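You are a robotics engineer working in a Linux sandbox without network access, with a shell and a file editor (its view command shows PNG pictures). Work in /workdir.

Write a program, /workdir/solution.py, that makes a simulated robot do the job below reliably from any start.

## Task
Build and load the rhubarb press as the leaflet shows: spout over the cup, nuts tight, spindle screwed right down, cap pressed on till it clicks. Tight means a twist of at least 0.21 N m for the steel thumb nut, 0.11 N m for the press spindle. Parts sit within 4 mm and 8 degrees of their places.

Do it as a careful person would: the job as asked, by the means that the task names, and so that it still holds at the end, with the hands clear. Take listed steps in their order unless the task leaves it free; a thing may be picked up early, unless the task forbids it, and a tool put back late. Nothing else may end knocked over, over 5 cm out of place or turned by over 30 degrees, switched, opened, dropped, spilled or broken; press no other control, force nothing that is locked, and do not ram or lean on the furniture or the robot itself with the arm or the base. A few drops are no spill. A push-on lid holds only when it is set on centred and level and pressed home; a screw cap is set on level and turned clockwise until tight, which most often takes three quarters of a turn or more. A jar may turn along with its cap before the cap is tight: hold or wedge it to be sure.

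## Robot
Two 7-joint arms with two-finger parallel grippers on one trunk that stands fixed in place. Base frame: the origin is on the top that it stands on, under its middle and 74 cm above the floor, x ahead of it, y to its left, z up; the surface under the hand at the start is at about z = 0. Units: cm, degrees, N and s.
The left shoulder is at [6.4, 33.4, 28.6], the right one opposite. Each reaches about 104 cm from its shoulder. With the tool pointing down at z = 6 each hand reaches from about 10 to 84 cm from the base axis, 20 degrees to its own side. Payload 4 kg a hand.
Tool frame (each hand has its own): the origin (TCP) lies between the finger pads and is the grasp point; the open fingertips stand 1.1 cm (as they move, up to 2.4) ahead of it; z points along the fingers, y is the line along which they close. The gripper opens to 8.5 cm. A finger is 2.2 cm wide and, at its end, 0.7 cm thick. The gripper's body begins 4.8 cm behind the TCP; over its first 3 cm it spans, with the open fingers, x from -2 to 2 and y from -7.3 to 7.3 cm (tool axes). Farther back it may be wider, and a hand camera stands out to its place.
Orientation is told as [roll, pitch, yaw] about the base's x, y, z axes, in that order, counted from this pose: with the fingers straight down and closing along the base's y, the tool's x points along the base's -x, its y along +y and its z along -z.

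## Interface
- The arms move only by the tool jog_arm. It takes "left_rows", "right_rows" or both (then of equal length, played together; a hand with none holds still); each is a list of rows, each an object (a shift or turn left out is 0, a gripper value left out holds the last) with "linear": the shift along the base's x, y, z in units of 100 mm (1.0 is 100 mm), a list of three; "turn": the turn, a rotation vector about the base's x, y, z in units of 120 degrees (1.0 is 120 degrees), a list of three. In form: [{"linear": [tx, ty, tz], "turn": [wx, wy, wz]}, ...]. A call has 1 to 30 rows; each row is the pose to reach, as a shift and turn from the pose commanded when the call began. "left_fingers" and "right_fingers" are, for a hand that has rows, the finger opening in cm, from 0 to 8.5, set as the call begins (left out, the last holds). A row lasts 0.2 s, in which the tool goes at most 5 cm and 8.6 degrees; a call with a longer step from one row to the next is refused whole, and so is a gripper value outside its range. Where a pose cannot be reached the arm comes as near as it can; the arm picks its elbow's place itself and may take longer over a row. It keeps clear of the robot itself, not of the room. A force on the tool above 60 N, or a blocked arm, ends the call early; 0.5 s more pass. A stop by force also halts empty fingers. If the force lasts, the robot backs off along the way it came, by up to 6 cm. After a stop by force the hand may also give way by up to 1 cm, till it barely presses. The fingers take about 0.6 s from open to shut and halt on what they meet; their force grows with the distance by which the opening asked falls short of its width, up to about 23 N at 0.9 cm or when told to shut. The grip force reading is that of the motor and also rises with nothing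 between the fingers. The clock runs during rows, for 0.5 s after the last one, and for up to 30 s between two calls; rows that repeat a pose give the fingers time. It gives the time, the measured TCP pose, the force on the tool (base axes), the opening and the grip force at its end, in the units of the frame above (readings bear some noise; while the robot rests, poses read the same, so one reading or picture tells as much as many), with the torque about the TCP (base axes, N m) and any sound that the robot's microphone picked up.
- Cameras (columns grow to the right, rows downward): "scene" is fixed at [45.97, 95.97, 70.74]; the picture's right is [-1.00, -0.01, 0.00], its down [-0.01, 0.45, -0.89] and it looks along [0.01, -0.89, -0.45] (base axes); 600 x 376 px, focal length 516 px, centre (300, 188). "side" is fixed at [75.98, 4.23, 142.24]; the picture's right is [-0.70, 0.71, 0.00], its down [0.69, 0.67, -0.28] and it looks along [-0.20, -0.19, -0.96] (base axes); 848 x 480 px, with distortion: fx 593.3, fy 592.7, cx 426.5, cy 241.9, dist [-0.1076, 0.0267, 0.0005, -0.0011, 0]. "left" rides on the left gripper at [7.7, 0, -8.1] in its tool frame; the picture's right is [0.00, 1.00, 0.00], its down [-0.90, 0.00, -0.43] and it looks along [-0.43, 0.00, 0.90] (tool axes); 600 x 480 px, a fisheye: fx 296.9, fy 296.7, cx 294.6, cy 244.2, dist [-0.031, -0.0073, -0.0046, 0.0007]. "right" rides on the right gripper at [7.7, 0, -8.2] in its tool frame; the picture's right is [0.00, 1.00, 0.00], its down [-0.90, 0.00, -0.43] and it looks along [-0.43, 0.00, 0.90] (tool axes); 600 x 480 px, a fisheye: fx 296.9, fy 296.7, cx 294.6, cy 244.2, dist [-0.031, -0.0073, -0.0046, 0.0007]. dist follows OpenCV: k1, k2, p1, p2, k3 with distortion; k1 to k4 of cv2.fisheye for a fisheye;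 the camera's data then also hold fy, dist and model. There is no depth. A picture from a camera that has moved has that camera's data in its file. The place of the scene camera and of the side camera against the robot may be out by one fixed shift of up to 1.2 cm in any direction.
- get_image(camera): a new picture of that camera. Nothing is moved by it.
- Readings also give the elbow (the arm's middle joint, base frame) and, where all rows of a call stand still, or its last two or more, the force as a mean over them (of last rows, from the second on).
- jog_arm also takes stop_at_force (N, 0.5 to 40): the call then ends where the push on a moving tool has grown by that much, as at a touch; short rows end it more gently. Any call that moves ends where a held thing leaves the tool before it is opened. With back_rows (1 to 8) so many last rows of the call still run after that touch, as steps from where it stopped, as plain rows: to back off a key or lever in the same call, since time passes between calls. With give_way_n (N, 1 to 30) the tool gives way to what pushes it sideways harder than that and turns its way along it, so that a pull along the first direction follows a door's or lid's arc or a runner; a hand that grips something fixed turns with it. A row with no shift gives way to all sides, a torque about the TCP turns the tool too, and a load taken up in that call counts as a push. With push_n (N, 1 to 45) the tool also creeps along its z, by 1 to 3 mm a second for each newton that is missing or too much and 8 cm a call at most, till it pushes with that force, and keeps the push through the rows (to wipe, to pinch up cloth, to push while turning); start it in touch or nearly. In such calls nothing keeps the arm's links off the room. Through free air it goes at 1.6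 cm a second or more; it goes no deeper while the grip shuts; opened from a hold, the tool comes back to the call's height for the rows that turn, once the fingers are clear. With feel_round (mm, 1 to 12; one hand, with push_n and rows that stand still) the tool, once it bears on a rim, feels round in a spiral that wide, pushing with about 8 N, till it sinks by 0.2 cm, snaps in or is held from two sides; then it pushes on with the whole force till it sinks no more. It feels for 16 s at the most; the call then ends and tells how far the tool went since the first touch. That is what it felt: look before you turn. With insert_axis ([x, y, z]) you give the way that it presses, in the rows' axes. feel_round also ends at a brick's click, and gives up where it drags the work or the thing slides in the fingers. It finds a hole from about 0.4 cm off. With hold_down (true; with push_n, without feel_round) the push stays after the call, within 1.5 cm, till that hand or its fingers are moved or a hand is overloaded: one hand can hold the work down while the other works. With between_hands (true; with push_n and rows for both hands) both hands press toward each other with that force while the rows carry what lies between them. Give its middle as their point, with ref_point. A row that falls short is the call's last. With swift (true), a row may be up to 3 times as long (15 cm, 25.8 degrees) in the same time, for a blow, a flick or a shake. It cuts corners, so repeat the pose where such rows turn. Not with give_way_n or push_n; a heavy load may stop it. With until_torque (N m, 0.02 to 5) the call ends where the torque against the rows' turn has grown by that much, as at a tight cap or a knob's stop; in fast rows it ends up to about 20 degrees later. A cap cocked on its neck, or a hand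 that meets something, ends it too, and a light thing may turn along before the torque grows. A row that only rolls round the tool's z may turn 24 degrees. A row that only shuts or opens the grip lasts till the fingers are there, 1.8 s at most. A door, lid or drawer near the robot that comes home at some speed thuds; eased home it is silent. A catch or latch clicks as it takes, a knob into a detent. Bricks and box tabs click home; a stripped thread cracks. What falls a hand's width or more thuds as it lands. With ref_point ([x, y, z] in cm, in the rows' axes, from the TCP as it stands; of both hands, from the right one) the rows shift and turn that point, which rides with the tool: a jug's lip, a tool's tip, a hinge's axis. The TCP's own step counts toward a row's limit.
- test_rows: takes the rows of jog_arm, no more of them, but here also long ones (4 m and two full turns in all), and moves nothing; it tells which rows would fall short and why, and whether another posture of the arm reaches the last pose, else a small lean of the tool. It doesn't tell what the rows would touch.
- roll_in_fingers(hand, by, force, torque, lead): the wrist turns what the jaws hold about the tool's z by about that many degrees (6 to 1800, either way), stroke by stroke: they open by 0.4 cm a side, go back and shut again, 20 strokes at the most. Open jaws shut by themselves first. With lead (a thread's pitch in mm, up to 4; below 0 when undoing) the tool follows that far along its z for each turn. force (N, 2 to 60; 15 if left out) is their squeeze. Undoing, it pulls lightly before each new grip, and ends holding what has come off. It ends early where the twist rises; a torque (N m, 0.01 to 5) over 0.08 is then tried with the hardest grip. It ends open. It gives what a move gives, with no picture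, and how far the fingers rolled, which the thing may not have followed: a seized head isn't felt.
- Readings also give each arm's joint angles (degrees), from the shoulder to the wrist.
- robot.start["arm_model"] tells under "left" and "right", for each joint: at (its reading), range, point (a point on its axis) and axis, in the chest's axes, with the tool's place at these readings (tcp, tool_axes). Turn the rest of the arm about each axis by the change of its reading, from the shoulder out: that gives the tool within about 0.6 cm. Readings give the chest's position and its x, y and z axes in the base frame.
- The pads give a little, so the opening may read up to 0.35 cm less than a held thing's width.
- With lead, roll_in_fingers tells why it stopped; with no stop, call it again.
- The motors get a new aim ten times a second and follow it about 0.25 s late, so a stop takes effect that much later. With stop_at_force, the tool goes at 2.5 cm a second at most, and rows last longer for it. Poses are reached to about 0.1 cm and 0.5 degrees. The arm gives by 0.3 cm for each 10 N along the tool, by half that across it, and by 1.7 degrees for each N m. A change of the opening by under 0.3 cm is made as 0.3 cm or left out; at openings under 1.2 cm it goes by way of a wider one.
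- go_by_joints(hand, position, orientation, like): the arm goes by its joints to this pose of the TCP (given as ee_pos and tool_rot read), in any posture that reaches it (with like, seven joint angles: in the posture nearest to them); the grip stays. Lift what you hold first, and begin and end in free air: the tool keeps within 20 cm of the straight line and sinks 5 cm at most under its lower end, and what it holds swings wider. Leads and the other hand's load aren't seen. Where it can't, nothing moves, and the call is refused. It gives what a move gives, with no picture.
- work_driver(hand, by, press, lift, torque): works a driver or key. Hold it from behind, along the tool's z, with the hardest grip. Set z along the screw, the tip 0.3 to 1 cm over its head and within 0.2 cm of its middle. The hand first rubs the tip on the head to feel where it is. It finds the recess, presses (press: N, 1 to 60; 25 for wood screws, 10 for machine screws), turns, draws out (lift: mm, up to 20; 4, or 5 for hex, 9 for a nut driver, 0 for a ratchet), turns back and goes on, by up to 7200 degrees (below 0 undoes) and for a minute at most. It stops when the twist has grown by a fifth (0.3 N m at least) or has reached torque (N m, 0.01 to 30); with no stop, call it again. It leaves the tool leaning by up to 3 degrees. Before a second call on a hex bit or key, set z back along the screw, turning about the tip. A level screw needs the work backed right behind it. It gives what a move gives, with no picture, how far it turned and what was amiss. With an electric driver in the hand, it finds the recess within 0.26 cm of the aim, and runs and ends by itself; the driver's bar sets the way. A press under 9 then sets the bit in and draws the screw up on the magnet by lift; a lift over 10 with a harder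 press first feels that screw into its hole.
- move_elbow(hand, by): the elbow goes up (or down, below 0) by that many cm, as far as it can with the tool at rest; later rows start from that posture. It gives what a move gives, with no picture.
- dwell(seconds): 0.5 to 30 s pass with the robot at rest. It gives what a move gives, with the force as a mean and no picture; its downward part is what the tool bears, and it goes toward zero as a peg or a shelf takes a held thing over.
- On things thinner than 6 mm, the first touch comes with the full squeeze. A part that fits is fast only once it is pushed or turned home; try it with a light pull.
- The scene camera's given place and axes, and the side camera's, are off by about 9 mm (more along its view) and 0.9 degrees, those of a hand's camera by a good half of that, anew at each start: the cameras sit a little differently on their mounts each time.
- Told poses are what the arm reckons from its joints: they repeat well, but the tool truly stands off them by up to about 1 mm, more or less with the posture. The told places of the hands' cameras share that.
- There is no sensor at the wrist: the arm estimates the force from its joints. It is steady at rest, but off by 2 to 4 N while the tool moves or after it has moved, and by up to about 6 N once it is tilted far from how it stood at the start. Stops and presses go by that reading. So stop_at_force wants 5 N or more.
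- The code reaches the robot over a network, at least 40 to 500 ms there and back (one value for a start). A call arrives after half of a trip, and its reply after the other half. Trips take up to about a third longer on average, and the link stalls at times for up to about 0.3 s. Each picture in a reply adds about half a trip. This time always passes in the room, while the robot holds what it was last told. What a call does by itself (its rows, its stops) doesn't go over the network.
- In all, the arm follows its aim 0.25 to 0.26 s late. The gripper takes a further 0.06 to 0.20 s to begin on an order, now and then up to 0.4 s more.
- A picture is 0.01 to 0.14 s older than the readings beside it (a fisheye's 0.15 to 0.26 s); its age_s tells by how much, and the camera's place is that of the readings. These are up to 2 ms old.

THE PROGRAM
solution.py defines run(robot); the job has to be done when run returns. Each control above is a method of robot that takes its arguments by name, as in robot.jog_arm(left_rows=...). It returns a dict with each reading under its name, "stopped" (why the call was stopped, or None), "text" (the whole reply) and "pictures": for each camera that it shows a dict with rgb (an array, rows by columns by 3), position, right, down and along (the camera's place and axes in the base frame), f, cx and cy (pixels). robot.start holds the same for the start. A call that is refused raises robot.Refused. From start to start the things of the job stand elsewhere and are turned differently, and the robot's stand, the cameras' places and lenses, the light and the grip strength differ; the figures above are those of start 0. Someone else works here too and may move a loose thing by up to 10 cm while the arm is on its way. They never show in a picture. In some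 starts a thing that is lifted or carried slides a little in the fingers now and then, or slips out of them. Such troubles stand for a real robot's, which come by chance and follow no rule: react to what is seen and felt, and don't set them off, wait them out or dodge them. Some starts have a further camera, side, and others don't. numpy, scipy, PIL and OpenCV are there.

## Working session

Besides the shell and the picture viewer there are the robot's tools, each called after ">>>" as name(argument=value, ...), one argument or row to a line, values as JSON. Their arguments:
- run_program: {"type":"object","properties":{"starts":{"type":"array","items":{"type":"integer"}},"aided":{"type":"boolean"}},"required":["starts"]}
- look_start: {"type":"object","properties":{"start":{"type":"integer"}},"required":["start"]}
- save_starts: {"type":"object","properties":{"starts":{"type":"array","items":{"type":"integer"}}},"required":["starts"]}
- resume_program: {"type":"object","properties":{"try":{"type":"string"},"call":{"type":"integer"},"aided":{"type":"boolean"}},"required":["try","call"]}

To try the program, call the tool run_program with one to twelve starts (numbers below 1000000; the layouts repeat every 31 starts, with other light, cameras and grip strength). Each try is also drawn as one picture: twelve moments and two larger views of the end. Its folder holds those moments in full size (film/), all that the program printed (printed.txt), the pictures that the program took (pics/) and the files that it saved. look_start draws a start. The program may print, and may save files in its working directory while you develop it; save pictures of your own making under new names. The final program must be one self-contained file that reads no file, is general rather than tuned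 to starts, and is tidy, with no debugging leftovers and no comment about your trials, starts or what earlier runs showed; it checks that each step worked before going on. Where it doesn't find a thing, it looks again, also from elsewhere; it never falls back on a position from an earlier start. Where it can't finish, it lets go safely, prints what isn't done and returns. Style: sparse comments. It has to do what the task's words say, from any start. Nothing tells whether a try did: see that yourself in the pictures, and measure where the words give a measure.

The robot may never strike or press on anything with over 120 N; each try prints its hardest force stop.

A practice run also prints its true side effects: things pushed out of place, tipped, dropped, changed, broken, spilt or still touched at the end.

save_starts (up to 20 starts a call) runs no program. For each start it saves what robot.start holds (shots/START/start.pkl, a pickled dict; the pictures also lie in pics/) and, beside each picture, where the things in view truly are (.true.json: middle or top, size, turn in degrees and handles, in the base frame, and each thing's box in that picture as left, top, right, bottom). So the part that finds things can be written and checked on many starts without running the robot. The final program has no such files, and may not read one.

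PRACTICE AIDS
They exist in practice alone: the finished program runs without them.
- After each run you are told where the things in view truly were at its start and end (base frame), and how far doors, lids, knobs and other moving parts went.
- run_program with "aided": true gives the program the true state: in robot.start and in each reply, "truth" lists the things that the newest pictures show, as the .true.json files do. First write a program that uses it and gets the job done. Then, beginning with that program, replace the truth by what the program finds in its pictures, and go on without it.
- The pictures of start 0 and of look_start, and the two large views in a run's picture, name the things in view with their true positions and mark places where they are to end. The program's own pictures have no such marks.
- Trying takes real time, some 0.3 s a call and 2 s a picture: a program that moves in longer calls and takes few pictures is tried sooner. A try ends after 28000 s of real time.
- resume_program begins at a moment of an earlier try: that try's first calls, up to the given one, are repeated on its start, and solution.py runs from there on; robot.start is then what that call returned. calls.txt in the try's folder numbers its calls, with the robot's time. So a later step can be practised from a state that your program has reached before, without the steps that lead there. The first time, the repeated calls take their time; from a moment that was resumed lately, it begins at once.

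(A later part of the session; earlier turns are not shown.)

>>> run_program(
  starts=[140,141,142,143,144,145],
)

```text
start 140: the program ran to its end; ended at 1480 s after 565 calls; force stops 0; side effects: none; picture: runs/060_start140/film.png
truly, at the start (base frame, cm): press base middle [53.9, -34.7, 9.2], turned 138.0 degrees; juice cup middle [58.4, -16.9, 1.8], turned 45.0 degrees; juice strainer middle [12.5, -13.4, 1.3], turned 92.0 degrees; juice pan middle [75.3, -41.0, 1.1], turned 137.0 degrees; press basket middle [91.6, -51.4, 2.9], turned 146.0 degrees; rhubarb pulp bag middle [68.1, -71.3, 0.9], turned 84.0 degrees; drain disc middle [78.9, -58.3, 0.5], turned 68.0 degrees; rhubarb pulp bag middle [58.4, -57.5, 0.9], turned 39.0 degrees; press plate middle [42.0, -47.5, 1.4], turned 175.0 degrees; press beam middle [28.9, 0.2, 0.9], turned 40.0 degrees; press handle middle [50.5, -10.0, 0.7], turned 165.0 degrees; steel thumb nut middle [34.2, -23.6, 0.8], turned 136.0 degrees; steel thumb nut middle [35.0, -32.3, 0.8], turned 50.0 degrees; press spindle middle [42.9, -17.2, 1.4], turned -82.0 degrees; spindle cap middle [39.3, 1.4, 0.9], turned -113.0 degrees; rhubarb press leaflet middle [33.2, -63.3, 13.3], turned 137.0 degrees
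truly, at the end (base frame, cm): press base middle [53.9, -34.7, 9.2], turned 138.0 degrees; juice cup middle [58.1, -30.2, 2.8], turned 62.0 degrees; juice strainer middle [58.1, -30.2, 4.1], turned 95.0 degrees; juice pan middle [52.5, -36.3, 6.7], turned 138.0 degrees; press basket middle [51.7, -37.3, 8.9], turned 140.0 degrees; rhubarb pulp bag middle [51.6, -37.2, 9.6], turned 137.0 degrees; drain disc middle [51.6, -37.1, 8.2], turned 84.0 degrees; rhubarb pulp bag middle [51.7, -37.3, 6.9], turned 48.0 degrees; press plate middle [51.7, -37.3, 11.9], turned 162.0 degrees; press beam middle [51.6, -37.3, 16.7], turned -42.0 degrees; press handle middle [51.6, -37.3, 19.7], turned 121.0 degrees; steel thumb nut middle [45.4, -31.7, 18.4], turned 55.0 degrees; steel thumb nut middle [57.8, -42.8, 18.4], turned 10.0 degrees; press spindle middle [51.6, -37.3, 17.4], turned -151.0 degrees; spindle cap middle [51.6, -37.3, 21.2], turned -125.0 degrees
plate: the fingers got no proper hold of the plate
plate: not where they were: plate
the press is built and loaded

start 141: the program ran to its end; ended at 1455 s after 544 calls; force stops 0; side effects: none; picture: runs/060_start141/film.png
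truly, at the start (base frame, cm): press base middle [51.8, -36.8, 9.2], turned -46.0 degrees; juice cup middle [56.5, -18.3, 1.8], turned 151.0 degrees; juice strainer middle [17.5, -34.1, 1.3], turned 65.0 degrees; juice pan middle [76.1, -41.0, 1.1], turned 137.0 degrees; press basket middle [81.4, -55.9, 2.9], turned 136.0 degrees; rhubarb pulp bag middle [67.7, -30.5, 0.9], turned -21.0 degrees; drain disc middle [72.8, -74.1, 0.5], turned 49.0 degrees; rhubarb pulp bag middle [56.8, -53.4, 0.9], turned 48.0 degrees; press plate middle [61.0, -64.7, 1.4], turned 96.0 degrees; press beam middle [24.7, -7.9, 0.9], turned 135.0 degrees; press handle middle [33.0, -30.7, 0.7], turned -55.0 degrees; steel thumb nut middle [43.0, -21.5, 0.8], turned 125.0 degrees; steel thumb nut middle [34.9, -41.6, 0.8], turned -177.0 degrees; press spindle middle [45.9, -15.4, 4.2], turned 145.0 degrees; spindle cap middle [38.7, 3.2, 0.9], turned 7.0 degrees; rhubarb press leaflet middle [36.4, -64.5, 13.3], turned 136.0 degrees
truly, at the end (base frame, cm): press base middle [51.8, -36.8, 9.2], turned -46.0 degrees; juice cup middle [47.4, -40.9, 2.8], turned 150.0 degrees; juice strainer middle [47.5, -40.9, 4.1], turned -42.0 degrees; juice pan middle [53.4, -35.3, 6.7], turned -45.0 degrees; press basket middle [54.2, -34.4, 8.9], turned 112.0 degrees; rhubarb pulp bag middle [54.4, -34.4, 9.6], turned -46.0 degrees; drain disc middle [54.3, -34.5, 8.2], turned 66.0 degrees; rhubarb pulp bag middle [54.4, -34.4, 6.9], turned 43.0 degrees; press plate middle [54.3, -34.5, 11.9], turned 109.0 degrees; press beam middle [54.3, -34.5, 16.7], turned 134.0 degrees; press handle middle [54.3, -34.4, 19.7], turned -73.0 degrees; steel thumb nut middle [48.6, -28.4, 18.4], turned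 84.0 degrees; steel thumb nut middle [60.1, -40.4, 18.4], turned -123.0 degrees; press spindle middle [54.3, -34.5, 17.4], turned 107.0 degrees; spindle cap middle [54.3, -34.5, 21.2], turned -130.0 degrees
nut1: the fingers got no proper hold of the nut1
nut1: not where they were: nut1
the press is built and loaded

start 142: the program ran to its end; ended at 1415 s after 551 calls; force stops 0; side effects: none; picture: runs/060_start142/film.png
truly, at the start (base frame, cm): press base middle [51.5, -33.5, 9.2], turned 142.0 degrees; juice cup middle [60.1, -16.9, 1.8], turned -133.0 degrees; juice strainer middle [27.8, 3.1, 1.3], turned -113.0 degrees; juice pan middle [69.7, -46.8, 1.1], turned 128.0 degrees; press basket middle [86.6, -51.0, 2.9], turned -27.0 degrees; rhubarb pulp bag middle [57.2, -54.6, 0.9], turned 157.0 degrees; drain disc middle [78.4, -58.9, 0.5], turned 54.0 degrees; rhubarb pulp bag middle [64.5, -67.4, 0.9], turned -129.0 degrees; press plate middle [45.8, -50.3, 1.4], turned -42.0 degrees; press beam middle [17.9, -14.4, 0.9], turned 170.0 degrees; press handle middle [22.5, -38.5, 0.7], turned -4.0 degrees; steel thumb nut middle [52.4, -9.2, 0.8], turned -51.0 degrees; steel thumb nut middle [44.9, -12.7, 0.8], turned -149.0 degrees; press spindle middle [36.4, -11.5, 1.4], turned 168.0 degrees; spindle cap middle [34.9, -2.1, 0.9], turned 79.0 degrees; rhubarb press leaflet middle [38.1, -68.9, 13.3], turned 145.0 degrees
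truly, at the end (base frame, cm): press base middle [51.5, -33.5, 9.2], turned 142.0 degrees; juice cup middle [55.2, -28.8, 2.8], turned 174.0 degrees; juice strainer middle [55.2, -28.9, 4.1], turned -127.0 degrees; juice pan middle [50.1, -35.3, 6.7], turned 143.0 degrees; press basket middle [49.3, -36.2, 8.9], turned 30.0 degrees; rhubarb pulp bag middle [49.4, -36.3, 6.9], turned 142.0 degrees; drain disc middle [49.3, -36.3, 8.2], turned 130.0 degrees; rhubarb pulp bag middle [49.2, -36.3, 9.6], turned -128.0 degrees; press plate middle [49.4, -36.3, 11.9], turned -35.0 degrees; press beam middle [49.3, -36.3, 16.7], turned 142.0 degrees; press handle middle [49.3, -36.3, 19.7], turned -27.0 degrees; steel thumb nut middle [42.8, -31.1, 18.4], turned -70.0 degrees; steel thumb nut middle [55.9, -41.4, 18.4], turned 178.0 degrees; press spindle middle [49.3, -36.3, 17.4], turned 153.0 degrees; spindle cap middle [49.3, -36.3, 21.2], turned 27.0 degrees
bag2: the fingers got no proper hold of the bag2
bag2: not where they were: bag2
the press is built and loaded

start 143: the program ran to its end; ended at 1357 s after 514 calls; force stops 0; side effects: none; picture: runs/060_start143/film.png
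truly, at the start (base frame, cm): press base middle [45.9, -27.7, 9.2], turned -36.0 degrees; juice cup middle [57.1, -9.7, 1.8], turned -90.0 degrees; juice strainer middle [42.2, 3.6, 1.3], turned -48.0 degrees; juice pan middle [67.8, -35.1, 1.1], turned 134.0 degrees; press basket middle [75.9, -48.5, 2.9], turned 143.0 degrees; rhubarb pulp bag middle [55.3, -41.6, 0.9], turned 133.0 degrees; drain disc middle [68.4, -64.6, 0.5], turned 134.0 degrees; rhubarb pulp bag middle [35.4, -40.3, 0.9], turned -120.0 degrees; press plate middle [56.3, -55.1, 1.4], turned -9.0 degrees; press beam middle [11.8, -16.9, 0.9], turned 21.0 degrees; press handle middle [23.1, -30.6, 0.7], turned -32.0 degrees; steel thumb nut middle [37.2, -11.9, 0.8], turned 3.0 degrees; steel thumb nut middle [27.9, -19.0, 0.8], turned 155.0 degrees; press spindle middle [45.3, -5.2, 1.4], turned -73.0 degrees; spindle cap middle [23.1, -2.6, 0.9], turned -164.0 degrees; spindle holder middle [30.4, -9.2, 2.3], turned 135.0 degrees
truly, at the end (base frame, cm): press base middle [45.9, -27.7, 9.2], turned -36.0 degrees; juice cup middle [42.4, -32.4, 2.8], turned -81.0 degrees; juice strainer middle [42.4, -32.5, 4.1], turned -144.0 degrees; juice pan middle [47.2, -25.9, 6.7], turned -35.0 degrees; press basket middle [47.9, -24.9, 8.9], turned -147.0 degrees; rhubarb pulp bag middle [48.0, -24.8, 9.6], turned 144.0 degrees; drain disc middle [47.9, -24.8, 8.2], turned -131.0 degrees; rhubarb pulp bag middle [48.0, -24.8, 6.9], turned -126.0 degrees; press plate middle [47.9, -24.8, 11.9], turned 45.0 degrees; press beam middle [47.9, -24.8, 16.7], turned -36.0 degrees; press handle middle [47.9, -24.9, 19.7], turned 50.0 degrees; steel thumb nut middle [54.6, -29.7, 18.4], turned -65.0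 degrees; steel thumb nut middle [41.2, -20.0, 18.4], turned 100.0 degrees; press spindle middle [47.9, -24.8, 17.4], turned -129.0 degrees; spindle cap middle [47.9, -24.8, 21.2], turned 144.0 degrees
the press is built and loaded

start 144: the program ran to its end; ended at 3180 s after 1094 calls; force stops 0; side effects: none; picture: runs/060_start144/film.png
truly, at the start (base frame, cm): press base middle [54.1, -35.7, 9.2], turned 135.0 degrees; juice cup middle [55.5, -14.0, 1.8], turned -130.0 degrees; juice strainer middle [61.9, -20.5, 1.3], turned 34.0 degrees; juice pan middle [74.4, -42.2, 1.1], turned 133.0 degrees; press basket middle [86.0, -52.5, 2.9], turned 136.0 degrees; rhubarb pulp bag middle [64.9, -52.4, 0.9], turned -146.0 degrees; drain disc middle [72.5, -72.9, 0.5], turned 132.0 degrees; rhubarb pulp bag middle [63.0, -67.5, 0.9], turned -121.0 degrees; press plate middle [55.8, -56.9, 1.4], turned -62.0 degrees; press beam middle [29.6, -10.9, 0.9], turned -129.0 degrees; press handle middle [23.3, -27.7, 0.7], turned 40.0 degrees; steel thumb nut middle [46.8, -22.9, 0.8], turned 66.0 degrees; steel thumb nut middle [40.0, -42.5, 0.8], turned 116.0 degrees; press spindle middle [42.3, -19.8, 1.4], turned 43.0 degrees; spindle cap middle [29.4, 0.9, 0.9], turned -137.0 degrees; rhubarb press leaflet middle [30.5, -57.3, 13.3], turned 141.0 degrees
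truly, at the end (base frame, cm): press base middle [51.4, -33.1, 9.2], turned 114.0 degrees; juice cup middle [56.7, -30.8, 2.8], turned -153.0 degrees; juice strainer middle [56.7, -30.8, 4.1], turned 23.0 degrees; juice pan middle [49.4, -34.1, 6.7], turned 115.0 degrees; press basket middle [47.8, -35.4, 8.9], turned 165.0 degrees; rhubarb pulp bag middle [48.0, -35.0, 6.9], turned -153.0 degrees; drain disc middle [47.2, -36.0, 8.2], turned 100.0 degrees; rhubarb pulp bag middle [47.6, -35.4, 9.6], turned -57.0 degrees; press plate middle [47.8, -35.3, 11.9], turned -42.0 degrees; press beam middle [48.1, -34.5, 16.7], turned 114.0 degrees; press handle middle [23.3, -27.7, 0.7], turned 40.0 degrees; steel thumb nut middle [51.6, -42.1, 18.4], turned -50.0 degrees; steel thumb nut middle [44.8, -26.9, 18.4], turned 84.0 degrees; press spindle middle [48.1, -34.5, 18.3], turned 11.0 degrees; spindle cap middle [29.4, 0.9, 0.9], turned -137.0 degrees
basket: the basket slipped out of the fingers
spindle: the spindle ends -0.4 cm off its height
spindle: the spindle slipped out of the fingers
spindle: no hand can get hold of the spindle
spindle: no hand can get hold of the spindle
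spindle: no hand can get hold of the spindle
spindle: no hand can get hold of the spindle
spindle: no hand can get hold of the spindle
spindle: no hand can get hold of the spindle
spindle: no hand can get hold of the spindle
spindle: no hand can get hold of the spindle
spindle: no hand can get hold of the spindle
spindle: no hand can get hold of the spindle
spindle: no hand can get hold of the spindle
spindle: no hand can get hold of the spindle
spindle: no hand can get hold of the spindle
spindle: no hand can get hold of the spindle
spindle: no hand can get hold of the spindle
spindle: no hand can get hold of the spindle
the spindle could not be fitted
not done: spindle, handle, cap

start 145: the program ran to its end; ended at 2111 s after 760 calls; force stops 0; side effects: none; picture: runs/060_start145/film.png
truly, at the start (base frame, cm): press base middle [46.9, -42.2, 9.2], turned -36.0 degrees; juice cup middle [51.4, -16.1, 1.8], turned 139.0 degrees; juice strainer middle [45.1, -20.9, 1.3], turned 137.0 degrees; juice pan middle [74.8, -42.4, 1.1], turned 137.0 degrees; press basket middle [85.9, -49.3, 2.9], turned -131.0 degrees; rhubarb pulp bag middle [58.6, -29.9, 0.9], turned 92.0 degrees; drain disc middle [65.0, -73.0, 0.5], turned -166.0 degrees; rhubarb pulp bag middle [75.1, -58.3, 0.9], turned 141.0 degrees; press plate middle [59.0, -55.5, 1.4], turned 177.0 degrees; press beam middle [25.1, -17.8, 0.9], turned -137.0 degrees; press handle middle [28.6, -27.5, 0.7], turned -37.0 degrees; steel thumb nut middle [53.3, -23.5, 0.8], turned 149.0 degrees; steel thumb nut middle [40.1, -28.4, 0.8], turned 126.0 degrees; press spindle middle [39.1, -12.2, 1.4], turned -27.0 degrees; spindle cap middle [28.4, -4.1, 0.9], turned 26.0 degrees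; rhubarb press leaflet middle [26.9, -54.4, 13.3], turned 135.0 degrees
truly, at the end (base frame, cm): press base middle [46.9, -42.2, 9.2], turned -36.0 degrees; juice cup middle [43.5, -47.1, 2.8], turned 132.0 degrees; juice strainer middle [43.5, -47.0, 4.1], turned 69.0 degrees; juice pan middle [48.3, -40.4, 6.7], turned -36.0 degrees; press basket middle [48.9, -39.3, 8.9], turned -59.0 degrees; rhubarb pulp bag middle [49.0, -39.4, 9.6], turned 54.0 degrees; drain disc middle [48.8, -39.3, 8.2], turned -66.0 degrees; rhubarb pulp bag middle [48.9, -39.3, 6.9], turned 144.0 degrees; press plate middle [49.0, -39.4, 11.9], turned -144.0 degrees; press beam middle [49.0, -39.4, 16.7], turned 144.0 degrees; press handle middle [49.0, -39.4, 19.7], turned -73.0 degrees; steel thumb nut middle [55.7, -44.3, 18.4], turned 83.0 degrees; steel thumb nut middle [42.3, -34.5, 18.4], turned 65.0 degrees; press spindle middle [49.0, -39.4, 17.4], turned -162.0 degrees; spindle cap middle [49.0, -39.4, 21.2], turned -86.0 degrees
pan: the pan slipped out of the fingers
beam: the beam slipped out of the fingers
spindle: not where they were: spindle
spindle: the spindle ends +3.7 cm off its height
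the press is built and loaded
```

```bash
cd /workdir && n=$(grep -n "MARK nut2" runs/060_start144/log.txt | cut -d: -f1); tail -n +$n runs/060_start144/log.txt | sed -E 's/ +/ /g' | cut -c1-220 | head -70
```

```text
[422|p79] MARK nut2 908 s
[422|p79] ways spindle None
[422|p79] stage right spindle 6.80 [ 50.87 -17.21] 45.11 0.60 77.40 77.40
[428|p80] check spindle 0.58 [-0.06 0.24]
[428|p80] check holder 0.81 [0.07 0.09]
[431|p80] gripped spindle 0.96 [-2.2 1.4 0.9]
[433|p81]#68 seat spindle 0.47 [ 0.04 0.03 -0. -0. -0.01 -0.19]
[438|p82]#69 load spindle 0.44 -0.15 0.50 False
[440|p82] jog_arm -> stopped in row 8 (right hand): force
[440|p82] lowered 0.15 [-2. -3.3 2.4]
[442|p82] ways spindle (33, 17)
[446|p83] check spindle 0.63 [-0.01 0.21]
[449|p83] gripped spindle 2.96 [ 0.3 -0.4 2.4]
[451|p84]#70 seat spindle 0.53 [-0.03 0. -0. 0. 0.02 0.76]
[457|p85]#71 load spindle 0.43 0.55 0.52 False
[457|p85]#72 anchor 0.50 0.01 [-0.13 0.15 -0. -0. -0. -0.31]
[461|p86]#73 load spindle 0.43 -0.03 0.53 False
[463|p86] jog_arm -> stopped in row 10 (right hand): force
[463|p86] lowered 2.41 [-1.8 -2.3 0. ]
[464|p86] jog_arm -> 
[466|p86] lowered -0.45 [-5.2 -3.1 -3.3]
[466|p86] TROUBLE spindle the spindle ends -0.4 cm off its height
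[467|p86] jog_arm -> stopped in row 3 (right hand): force
[468|p86] go_by_joints -> stopped (right hand): the held thing left the tool; the commanded pose is now the measured one
[468|p86] TROUBLE spindle the spindle slipped out of the fingers
[473|p87] search spindle 1 False
[482|p90] rests spindle 0.51 [2, 3] free 0.46 7 90.99 1.41 [ 56.06 -31.15 2.83]
[488|p92] search spindle 3 False
[497|p95] search spindle 6 [ 37.1 -39.34]
[500|p96] rests spindle 0.28 [-11, -10] free 0.29 -4 67.61 0.30 [ 87.1 -60.52 2.11]
[509|p99] rests spindle 0.35 [-9, 0] free 0.36 1 95.89 -0.07 [45.76 22.68 1.53]
[518|p102] search spindle 9 [ 39. -51.52]
[521|p103] rests spindle 0.29 [-8, -14] free 0.35 0 105.45 0.01 [ 90.77 -73.16 1.85]
[525|p104] rests spindle 0.30 [-10, -5] free 0.31 -503 90.15 -0.59 [ 96.04 -62.02 0.86]
[525|p104] ways spindle None
[537|p107] calibrated 3 [-0.14 -0.39 -0.04 0.05 0.02 0.04] False
[543|p107] TROUBLE spindle no hand can get hold of the spindle
[554|p110] search spindle 3 [ 4.13 -9.23]
[557|p111] rests spindle 0.30 [-15, -7] free 0.30 -6 89.73 0.08 [ 93.46 -72.11 1.48]
[566|p114] rests spindle 0.42 [2, 1] free 0.41 4 78.92 1.35 [ 56.58 -29.68 2.66]
[569|p115] rests spindle 0.29 [-6, -15] free 0.31 -3 72.99 -0.02 [ 96.6 -62.03 1.51]
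[574|p116] rests spindle 0.25 [-17, -14] free 0.28 -8 96.34 -0.09 [ 86.62 -61.79 1.48]
[574|p116] ways spindle None
[582|p116] TROUBLE spindle no hand can get hold of the spindle
[593|p119] search spindle 3 [2.4 2. ]
[596|p120] rests spindle 0.29 [-13, -23] free 0.25 -15 100.34 -0.04 [ 95.12 -66.89 1.7 ]
[606|p123] rests spindle 0.38 [1, 1] free 0.37 1 74.74 0.77 [ 56.09 -29.73 2.26]
[609|p124] rests spindle 0.27 [-12, -19] free 0.27 -11 78.12 -0.04 [ 96.76 -63.28 1.31]
[612|p125] rests spindle 0.29 [-6, -8] free 0.35 1 92.83 0.43 [104.9 -85.28 1.96]
[612|p125] ways spindle None
[615|p125] TROUBLE spindle no hand can get hold of the spindle
[626|p128] search spindle 3 [-1.99 -1.67]
[629|p129] rests spindle 0.28 [-8, -16] free 0.23 -13 103.10 0.50 [ 91.51 -71.46 2.25]
[638|p132] rests spindle 0.39 [1, 1] free 0.41 4 100.14 2.25 [ 56.62 -29.99 3.92]
[641|p133] rests spindle 0.26 [-9, -17] free 0.28 -7 70.72 -0.00 [ 96.57 -62.01 1.63]
[646|p134] rests spindle 0.25 [-18, -12] free 0.30 -6 96.53 0.10 [ 86.61 -61.83 1.71]
[646|p134] ways spindle None
[654|p134] TROUBLE spindle no hand can get hold of the spindle
[665|p137] search spindle 3 [2.39 2.06]
[668|p138] rests spindle 0.22 [-21, -23] free 0.26 -14 82.38 0.27 [ 96.19 -67.2 1.66]
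[678|p141] rests spindle 0.41 [5, 4] free 0.43 6 104.06 2.45 [ 56.74 -29.77 4.23]
[681|p142] rests spindle 0.27 [-12, -13] free 0.25 -15 80.25 -0.29 [ 96.28 -61.31 1.08]
[684|p143] rests spindle 0.32 [-6, -4] free 0.38 3 94.06 0.04 [105.07 -85.42 1.61]
[684|p143] ways spindle None
[693|p143] TROUBLE spindle no hand can get hold of the spindle
[704|p146] search spindle 3 [0.08 0.08]
[707|p147] rests spindle 0.26 [-12, -17] free 0.25 -13 82.12 0.34 [ 97.54 -68.1 1.72]
[717|p150] rests spindle 0.44 [8, 2] free 0.45 8 74.37 -0.10 [ 56.32 -29.48 1.4 ]
[721|p151] rests spindle 0.32 [-2, -10] free 0.34 0 77.22 -0.15 [ 93.89 -61.95 1.16]
[724|p152] rests spindle 0.38 [-11, -8] free 0.36 1 92.64 -0.25 [104.19 -83.1 1.27]
```

```bash
cd /workdir && n=$(grep -n "MARK nut2" runs/060_start145/log.txt | cut -d: -f1); tail -n +$n runs/060_start145/log.txt | sed -E 's/ +/ /g' | grep -v check | cut -c1-170 | head -90
```

```text
[458|p87] MARK nut2 1081 s
[458|p87] ways spindle None
[458|p87] stage right spindle 6.80 [ 51.33 -24.36] 24.77 11.40 77.40 77.40
[466|p88] gripped spindle 0.96 [-1.7 0.7 -2. ]
[468|p89]#74 seat spindle 0.47 [-0.11 -0.07 -0. -0. 0. -0.06]
[472|p90]#75 load spindle 0.41 0.15 0.46 False
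[474|p90] jog_arm -> stopped in row 10 (right hand): force
[474|p90] lowered -0.12 [-1.6 1.4 -0.7]
[476|p90] ways spindle (14, 35)
[480|p91] search spindle 1 [-0.1 -0.02]
[492|p94] rests spindle 0.54 [37, 6] free 0.55 42 76.78 0.11 [ 50.23 -20.74 1.41]
[492|p94] TROUBLE spindle not where they were: spindle
[493|p94] ways spindle (23, 35)
[500|p95] gripped spindle 2.96 [ 1. 1.6 -2.1]
[502|p96]#76 seat spindle 0.58 [-0.12 0.06 -0.01 0.01 0.01 -0.66]
[502|p96] inland spindle 14.67 18.54
[510|p97]#77 load spindle 0.47 -0.49 0.56 False
[510|p97]#78 anchor 0.83 0.13 [ 0.08 0.03 0. -0. 0. -0.01]
[514|p98]#79 load spindle 0.50 -0.27 0.48 False
[517|p98] jog_arm -> stopped in row 5 (right hand): force
[517|p98] lowered 0.57 [1.2 1.3 0.5]
[518|p98] jog_arm -> 
[519|p98] jog_arm -> stopped in row 4 (right hand): force
[519|p98] lowered 0.57 [1. 1.8 0.4]
[523|p98] jog_arm -> stopped in row 4 (right hand): force
[523|p98] lowered 0.59 [-3.9 1.1 1.8]
[524|p98] jog_arm -> 
[525|p98] jog_arm -> stopped in row 4 (right hand): force
[525|p98] lowered 0.59 [-4. 0.6 1.8]
[528|p98] jog_arm -> stopped in row 14 (right hand): force
[528|p98] lowered 0.60 [-2.3 -1.8 -0.7]
[529|p98] jog_arm -> 
[530|p98] jog_arm -> stopped in row 4 (right hand): force
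[530|p98] lowered 0.59 [-1.8 0. 0.2]
[534|p98] jog_arm -> stopped in row 5 (right hand): force
[534|p98] lowered 0.60 [ 2. 0.9 -0.4]
[535|p98] jog_arm -> 
[536|p98] jog_arm -> stopped in row 4 (right hand): force
[536|p98] lowered 0.60 [ 1.7 0.7 -0.2]
[539|p98] jog_arm -> stopped in row 14 (right hand): force
[539|p98] lowered 0.61 [4.4 0.8 1.3]
[540|p98] jog_arm -> 
[541|p98] jog_arm -> stopped in row 5 (right hand): force
[541|p98] lowered 0.62 [4.7 0.5 1.6]
[544|p98] jog_arm -> stopped in row 14 (right hand): force
[544|p98] lowered 0.64 [ 4. 3.9 -0.8]
[545|p98] jog_arm -> 
[546|p98] jog_arm -> stopped in row 4 (right hand): force
[546|p98] lowered 0.64 [5. 3.8 2.1]
[550|p98] jog_arm -> stopped in row 4 (right hand): force
[550|p98] lowered 0.65 [ 1.2 1.7 -0.6]
[551|p98] jog_arm -> 
[552|p98] jog_arm -> stopped in row 4 (right hand): force
[552|p98] lowered 0.65 [ 1.5 1.9 -0.2]
[555|p98] jog_arm -> stopped in row 4 (right hand): force
[555|p98] lowered 3.76 [-0.9 0.8 1. ]
[556|p98] jog_arm -> 
[557|p98] jog_arm -> stopped in row 3 (right hand): force
[557|p98] lowered 3.71 [-1.6 0.4 0.8]
[560|p98] jog_arm -> stopped in row 4 (right hand): force
[560|p98] lowered 3.73 [-0.8 -2.1 0.3]
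[561|p98] jog_arm -> 
[562|p98] jog_arm -> stopped in row 3 (right hand): force
[562|p98] lowered 3.73 [-1.1 0.8 0. ]
[565|p98] jog_arm -> stopped in row 4 (right hand): force
[565|p98] lowered 3.77 [0.9 1.2 0.3]
[566|p98] jog_arm -> 
[567|p98] jog_arm -> stopped in row 3 (right hand): force
[567|p98] lowered 3.77 [-0.6 1.4 0.1]
[570|p98] jog_arm -> stopped in row 4 (right hand): force
[570|p98] lowered 3.77 [1.6 1.2 0. ]
[571|p98] jog_arm -> 
[572|p98] jog_arm -> stopped in row 3 (right hand): force
[572|p98] lowered 3.77 [1.7 1.3 0.8]
[575|p98] jog_arm -> stopped in row 4 (right hand): force
[575|p98] lowered 3.75 [1.4 1.2 1.2]
[576|p98] jog_arm -> 
[577|p98] jog_arm -> stopped in row 4 (right hand): force
[577|p98] lowered 3.76 [-1.1 0.2 0.8]
[580|p98] jog_arm -> stopped in row 4 (right hand): force
[580|p98] lowered 3.74 [-0.2 -0.3 1.6]
[581|p98] jog_arm -> 
[582|p98] jog_arm -> stopped in row 3 (right hand): force
[582|p98] lowered 3.73 [-0.8 0.2 1.2]
[585|p98] jog_arm -> stopped in row 4 (right hand): force
[585|p98] lowered 3.75 [-0.2 0.6 0.3]
[586|p98] jog_arm -> 
[587|p98] jog_arm -> stopped in row 3 (right hand): force
[587|p98] lowered 3.75 [0.3 0.1 0.6]
[590|p98] jog_arm -> stopped in row 4 (right hand): force
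```

```bash
cd /workdir && python3 - <<'E'
import cv2,numpy as np
ims=[cv2.imread(f'runs/{r}/fit{n:03d}.jpg')[150:960,200:1000] for r,n in (('060_start144',70),('060_start144',71),('060_start144',73),('060_start145',76),('060_start145',77),('060_start145',79))]
m=np.vstack([np.hstack(ims[:3]),np.hstack(ims[3:])]); cv2.imwrite('pics/m1.png',cv2.resize(m,None,fx=.7,fy=.7,interpolation=cv2.INTER_AREA))
E
grep -n '"spindle"\|"square"\|"beam"' -A3 src/d_shapes.py | head -50
```

```text
179:    "beam": Shape([box(9.9, 1.7, 0, 1.8)], [rectangle(9.9, 1.7, 1.8, spacing=0.7)],
180-                  fine=[circle(0.65, 1.8), circle(0.51, 1.8, POST_X), circle(0.51, 1.8, -POST_X)]),
181-    "nut": Shape([tube(1.45, 0.5, 1.55), tube(0.87, 0, 1.6)], [circle(1.47, 1.54), circle(0.42, 1.6)],
182-                 [(0, 0, 1.47, 0.5, 1.6)], [circle(1.47, 0.52), circle(0.87, 0), circle(0.42, 0)]),
183:    "spindle": Shape([tube(0.58, 0.15, 4.1), tube(0.47, 0, 0.15), tube(1.46, 4.1, 5.5), box(0.48, 0.48, 5.5, 6.8), tube(0.3, 6.8, 7.55)],
184-                     [circle(1.47, 4.12), circle(1.47, 5.48), circle(0.48, 0)],
185-                     [(0, 0, 0.57, 0.2, 4.0), (0, 0, 1.48, 4.1, 5.5), (0, 0, 0.3, 6.8, 7.55)], [circle(0.3, 7.55), circle(0.185, 7.7)]),
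186:    "square": Shape([tube(1.5, 4.1, 5.5), box(0.48, 0.48, 5.5, 6.8), tube(0.3, 6.8, 7.7)],
187-                    [circle(1.48, 5.48)[::2], rectangle(0.48, 0.48, 6.75, spacing=0.15), rectangle(0.48, 0.48, 5.5, spacing=0.1),
188-                     *(segment((x, y, 5.5), (x, y, 6.8), 0.15) for x in (-0.48, 0.48) for y in (-0.48, 0.48))]),
189-    "handle": Shape([box(5.2, 1.08, 0, 1.3)], [rectangle(5.2, 1.09, 1.3, 0.45, 0.55), rectangle(0.52, 0.52, 1.3, spacing=0.2)]),
--
198:         "nut": (0, 90, 180), "cap": (0, 90, 180), "spindle": (77.4, 94)}
199-
200-
201-def resting(kind, tilt):
```

View /workdir/pics/m1.png

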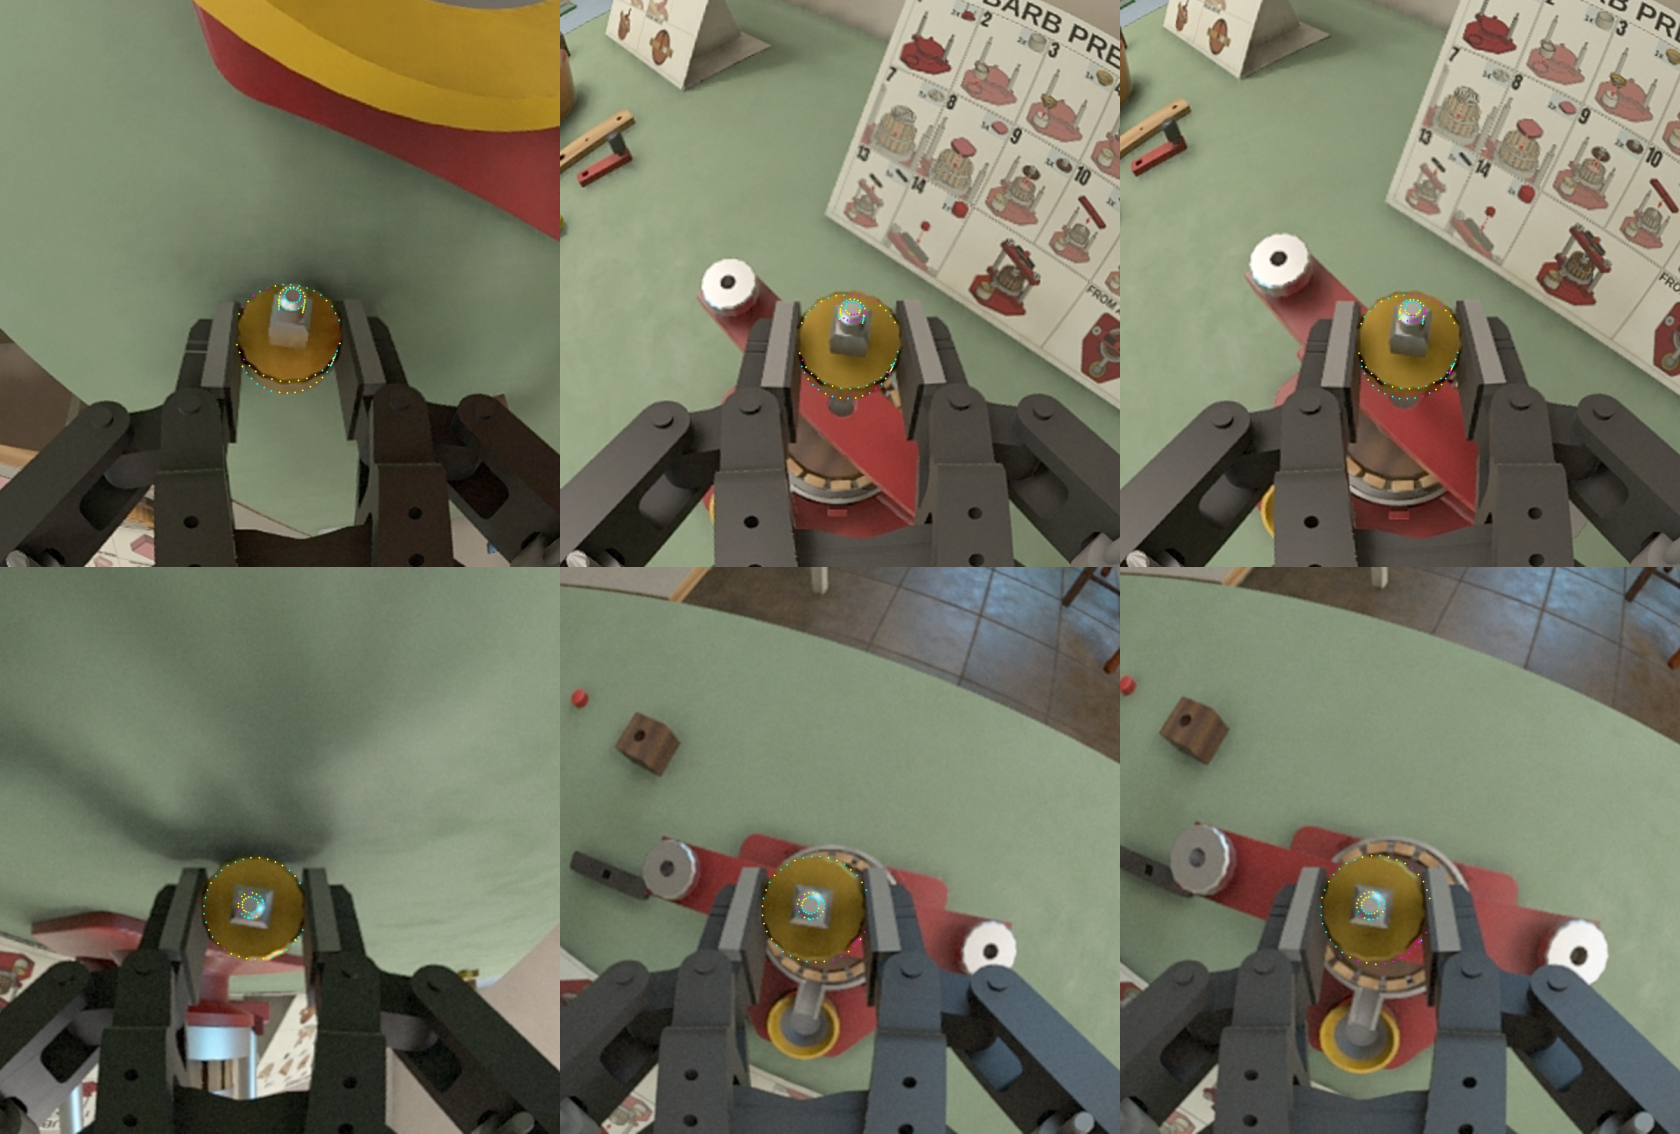

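```bash
cd /workdir && cat > dev/part.py <<'E'
import sys,glob,re
name=sys.argv[1]
for f in sorted(g for p in sys.argv[2:] for g in glob.glob(f'runs/{p}*/log.txt')):
    out=[];on=False
    for l in open(f):
        w=l.replace('[ ','[').split()
        if len(w)<2: continue
        if w[1]=='gripped': on=w[2].startswith(name); out+=['|'] if on else []
        if w[1]=='ways' and w[2].startswith(name) and w[3]!='None': out.append('p'+w[4].strip(')'))
        if not on: continue
        if w[1]=='load': out.append(f"L{w[4]}({w[3][1:]}/{w[5][1:]}{'' if w[6]=='False' else '!'})")
        if w[1]=='lowered': out.append(w[2])
        if w[1]=='TROUBLE': out.append('T')
        if w[1]=='MARK': on=False
    print(f.split('/')[1].replace('start',''),' '.join(out).replace('0.','.')[:190])
E
python3 dev/part.py spindle 048 049 050 051 053 060
```

```text
048_62 p1 | L-.05(.51/.55) L-.04(.55/.58) -.06 L-.04(.45/.50)
048_66 | L-.11(.43/.63!) .06 p23 | L-.05(.56/.56) L-.01(.56/.59) -.16 L.26(.56/.62)
048_70 | L.25(.46/.51) -.22 p35 T p35 | L-.29(.40/.48) L-.05(.41/.48) .17 L-.05(.43/.52)
048_74 | L-.11(.61/.65) .10 p23 | L-.27(.60/.72) L.07(.60/.65) .16 L.13(.50/.62)
048_89 | L-.07(.46/.52) .07 p35 | L.03(.48/.58) L-.25(.46/.47) 3.04 .25 L-.09(.51/.62)
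048_90 p7 | L-.01(.61/.66) L-.02(.63/.68) .04 L.05(.56/.61)
049_63 p35 | L-.55(.47/.54) L-.02(.42/.53) .33 L.14(.42/.62!)
049_64 p5 | L-.16(.46/.49) L.02(.47/.51) .06 L.04(.47/.54)
049_65 p0 | L.01(.53/.58) L-.02(.53/.54) -.01 L-.01(.50/.52)
049_67 p35 | L-.22(.44/.57) L-.06(.44/.51) .01 L.08(.47/.49)
049_68 p35 | L-.01(.37/.56!) L-.15(.40/.54!) -.04 L.29(.38/.48)
049_86 p0 | L.24(.57/.58) L.07(.56/.59) .17 L-.01(.53/.58)
050_71 p35 | L-.42(.44/.60!) L.05(.55/.53) -.20 L-.27(.46/.56)
050_72 p23 | L-.28(.45/.58) L.04(.44/.51) .09 L.01(.38/.43)
050_73 p7 | L-.08(.59/.64) L.05(.58/.63) -.05 L-.08(.50/.61)
050_75 p0 | L.06(.45/.51) L-.00(.47/.53) -.09 L-.15(.51/.56)
050_76 p10 | L-.02(.46/.58) L.07(.47/.58) -.05 L-.06(.52/.63)
050_77 p23 | L-.22(.56/.57) L-.03(.57/.63) .14 L.07(.66/.62)
051_78 p35 | L-.01(.49/.56) .01 p35 | L.06(.48/.59) L.13(.36/.52!) -.02 L.09(.38/.45)
051_79 p0 | L.01(.58/.59) L-.04(.58/.63) .03 L-.02(.57/.61)
051_80 | L-.05(.57/.62) .07 p35 | L.03(.14/.33!) L.04(.35/.47!) 3.44 3.43 3.45 3.44 3.45 3.44 3.43 3.43 3.43 3.42 3.42 3.40 3.38 3.35 3.37 3.34 3.36 3.32 3.33 3.28 3.27 3.25 3.25 3.20 T p5 | L-.07(
051_81 p35 | L-.06(.46/.50) L-.10(.42/.45) -.00 L-.12(.50/.52)
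051_82 | L-.02(.52/.55) .05 p11 | L-.16(.62/.52) L-.01(.64/.68) .16 L.20(.49/.62)
051_83 | L-.03(.43/.43) .04 p35 | L-.46(.49/.50) L.08(.23/.41!) 3.41 3.38 3.38 3.37 3.40 3.31 .37 L-.11(.25/.53!) T L.18(.37/.51!) L.63(.57/.57) 2.38 2.11 2.01 -.49 L-.30(.28/.42!) T T p34 | L-.04(
053_69 | L-.06(.49/.54) .08 p35 | L-.27(.47/.45) L-.09(.48/.48) .15 L-.01(.37/.46)
053_84 p35 | L.00(.44/.45) L-.10(.46/.45) .08 L-.14(.41/.49)
053_85 p35 | L.15(.30/.54!) L.17(.52/.55) 2.69 2.67 2.65 2.65 2.64 2.64 2.64 2.63 2.66 2.65 2.68 2.67 2.67 2.66 2.68 2.67 2.65 2.64 2.65 2.63 -.28 L-.15(.32/.59!)
053_87 p0 | L-.02(.48/.53) L.01(.46/.51) -.04 L-.00(.45/.58)
053_91 p7 | L.05(.43/.62!) L-.03(.62/.63) .10 L1.24(.53/.61)
053_92 p23 | L-.13(.51/.55) L.04(.52/.54) .00 L-.06(.53/.55)
060_140 p53 | L-.09(.58/.62) L.04(.58/.61) .02 L.01(.59/.65)
060_141 p0 | L.04(.44/.55) L-.01(.51/.55) -.09 L-.06(.51/.58)
060_142 | L-.07(.48/.60) .09 p35 | L-.58(.49/.47) L-.04(.63/.64) .23 L-.03(.45/.49)
060_143 p35 | L-.05(.45/.46) L-.05(.52/.56) -.12 L-.33(.58/.59)
060_144 | L-.15(.44/.50) .15 p17 | L.55(.43/.52) L-.03(.43/.53) 2.41 -.45 T T T T T T T T T T T T T T T T T T
060_145 | L.15(.41/.46) -.12 p35 T p35 | L-.49(.47/.56) L-.27(.50/.48) .57 .57 .59 .59 .60 .59 .60 .60 .61 .62 .64 .64 .65 .65 3.76 3.71 3.73 3.73 3.77 3.77 3.77 3.77 3.75 3.76 3.74 3.73 3.75 3.75 3
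```

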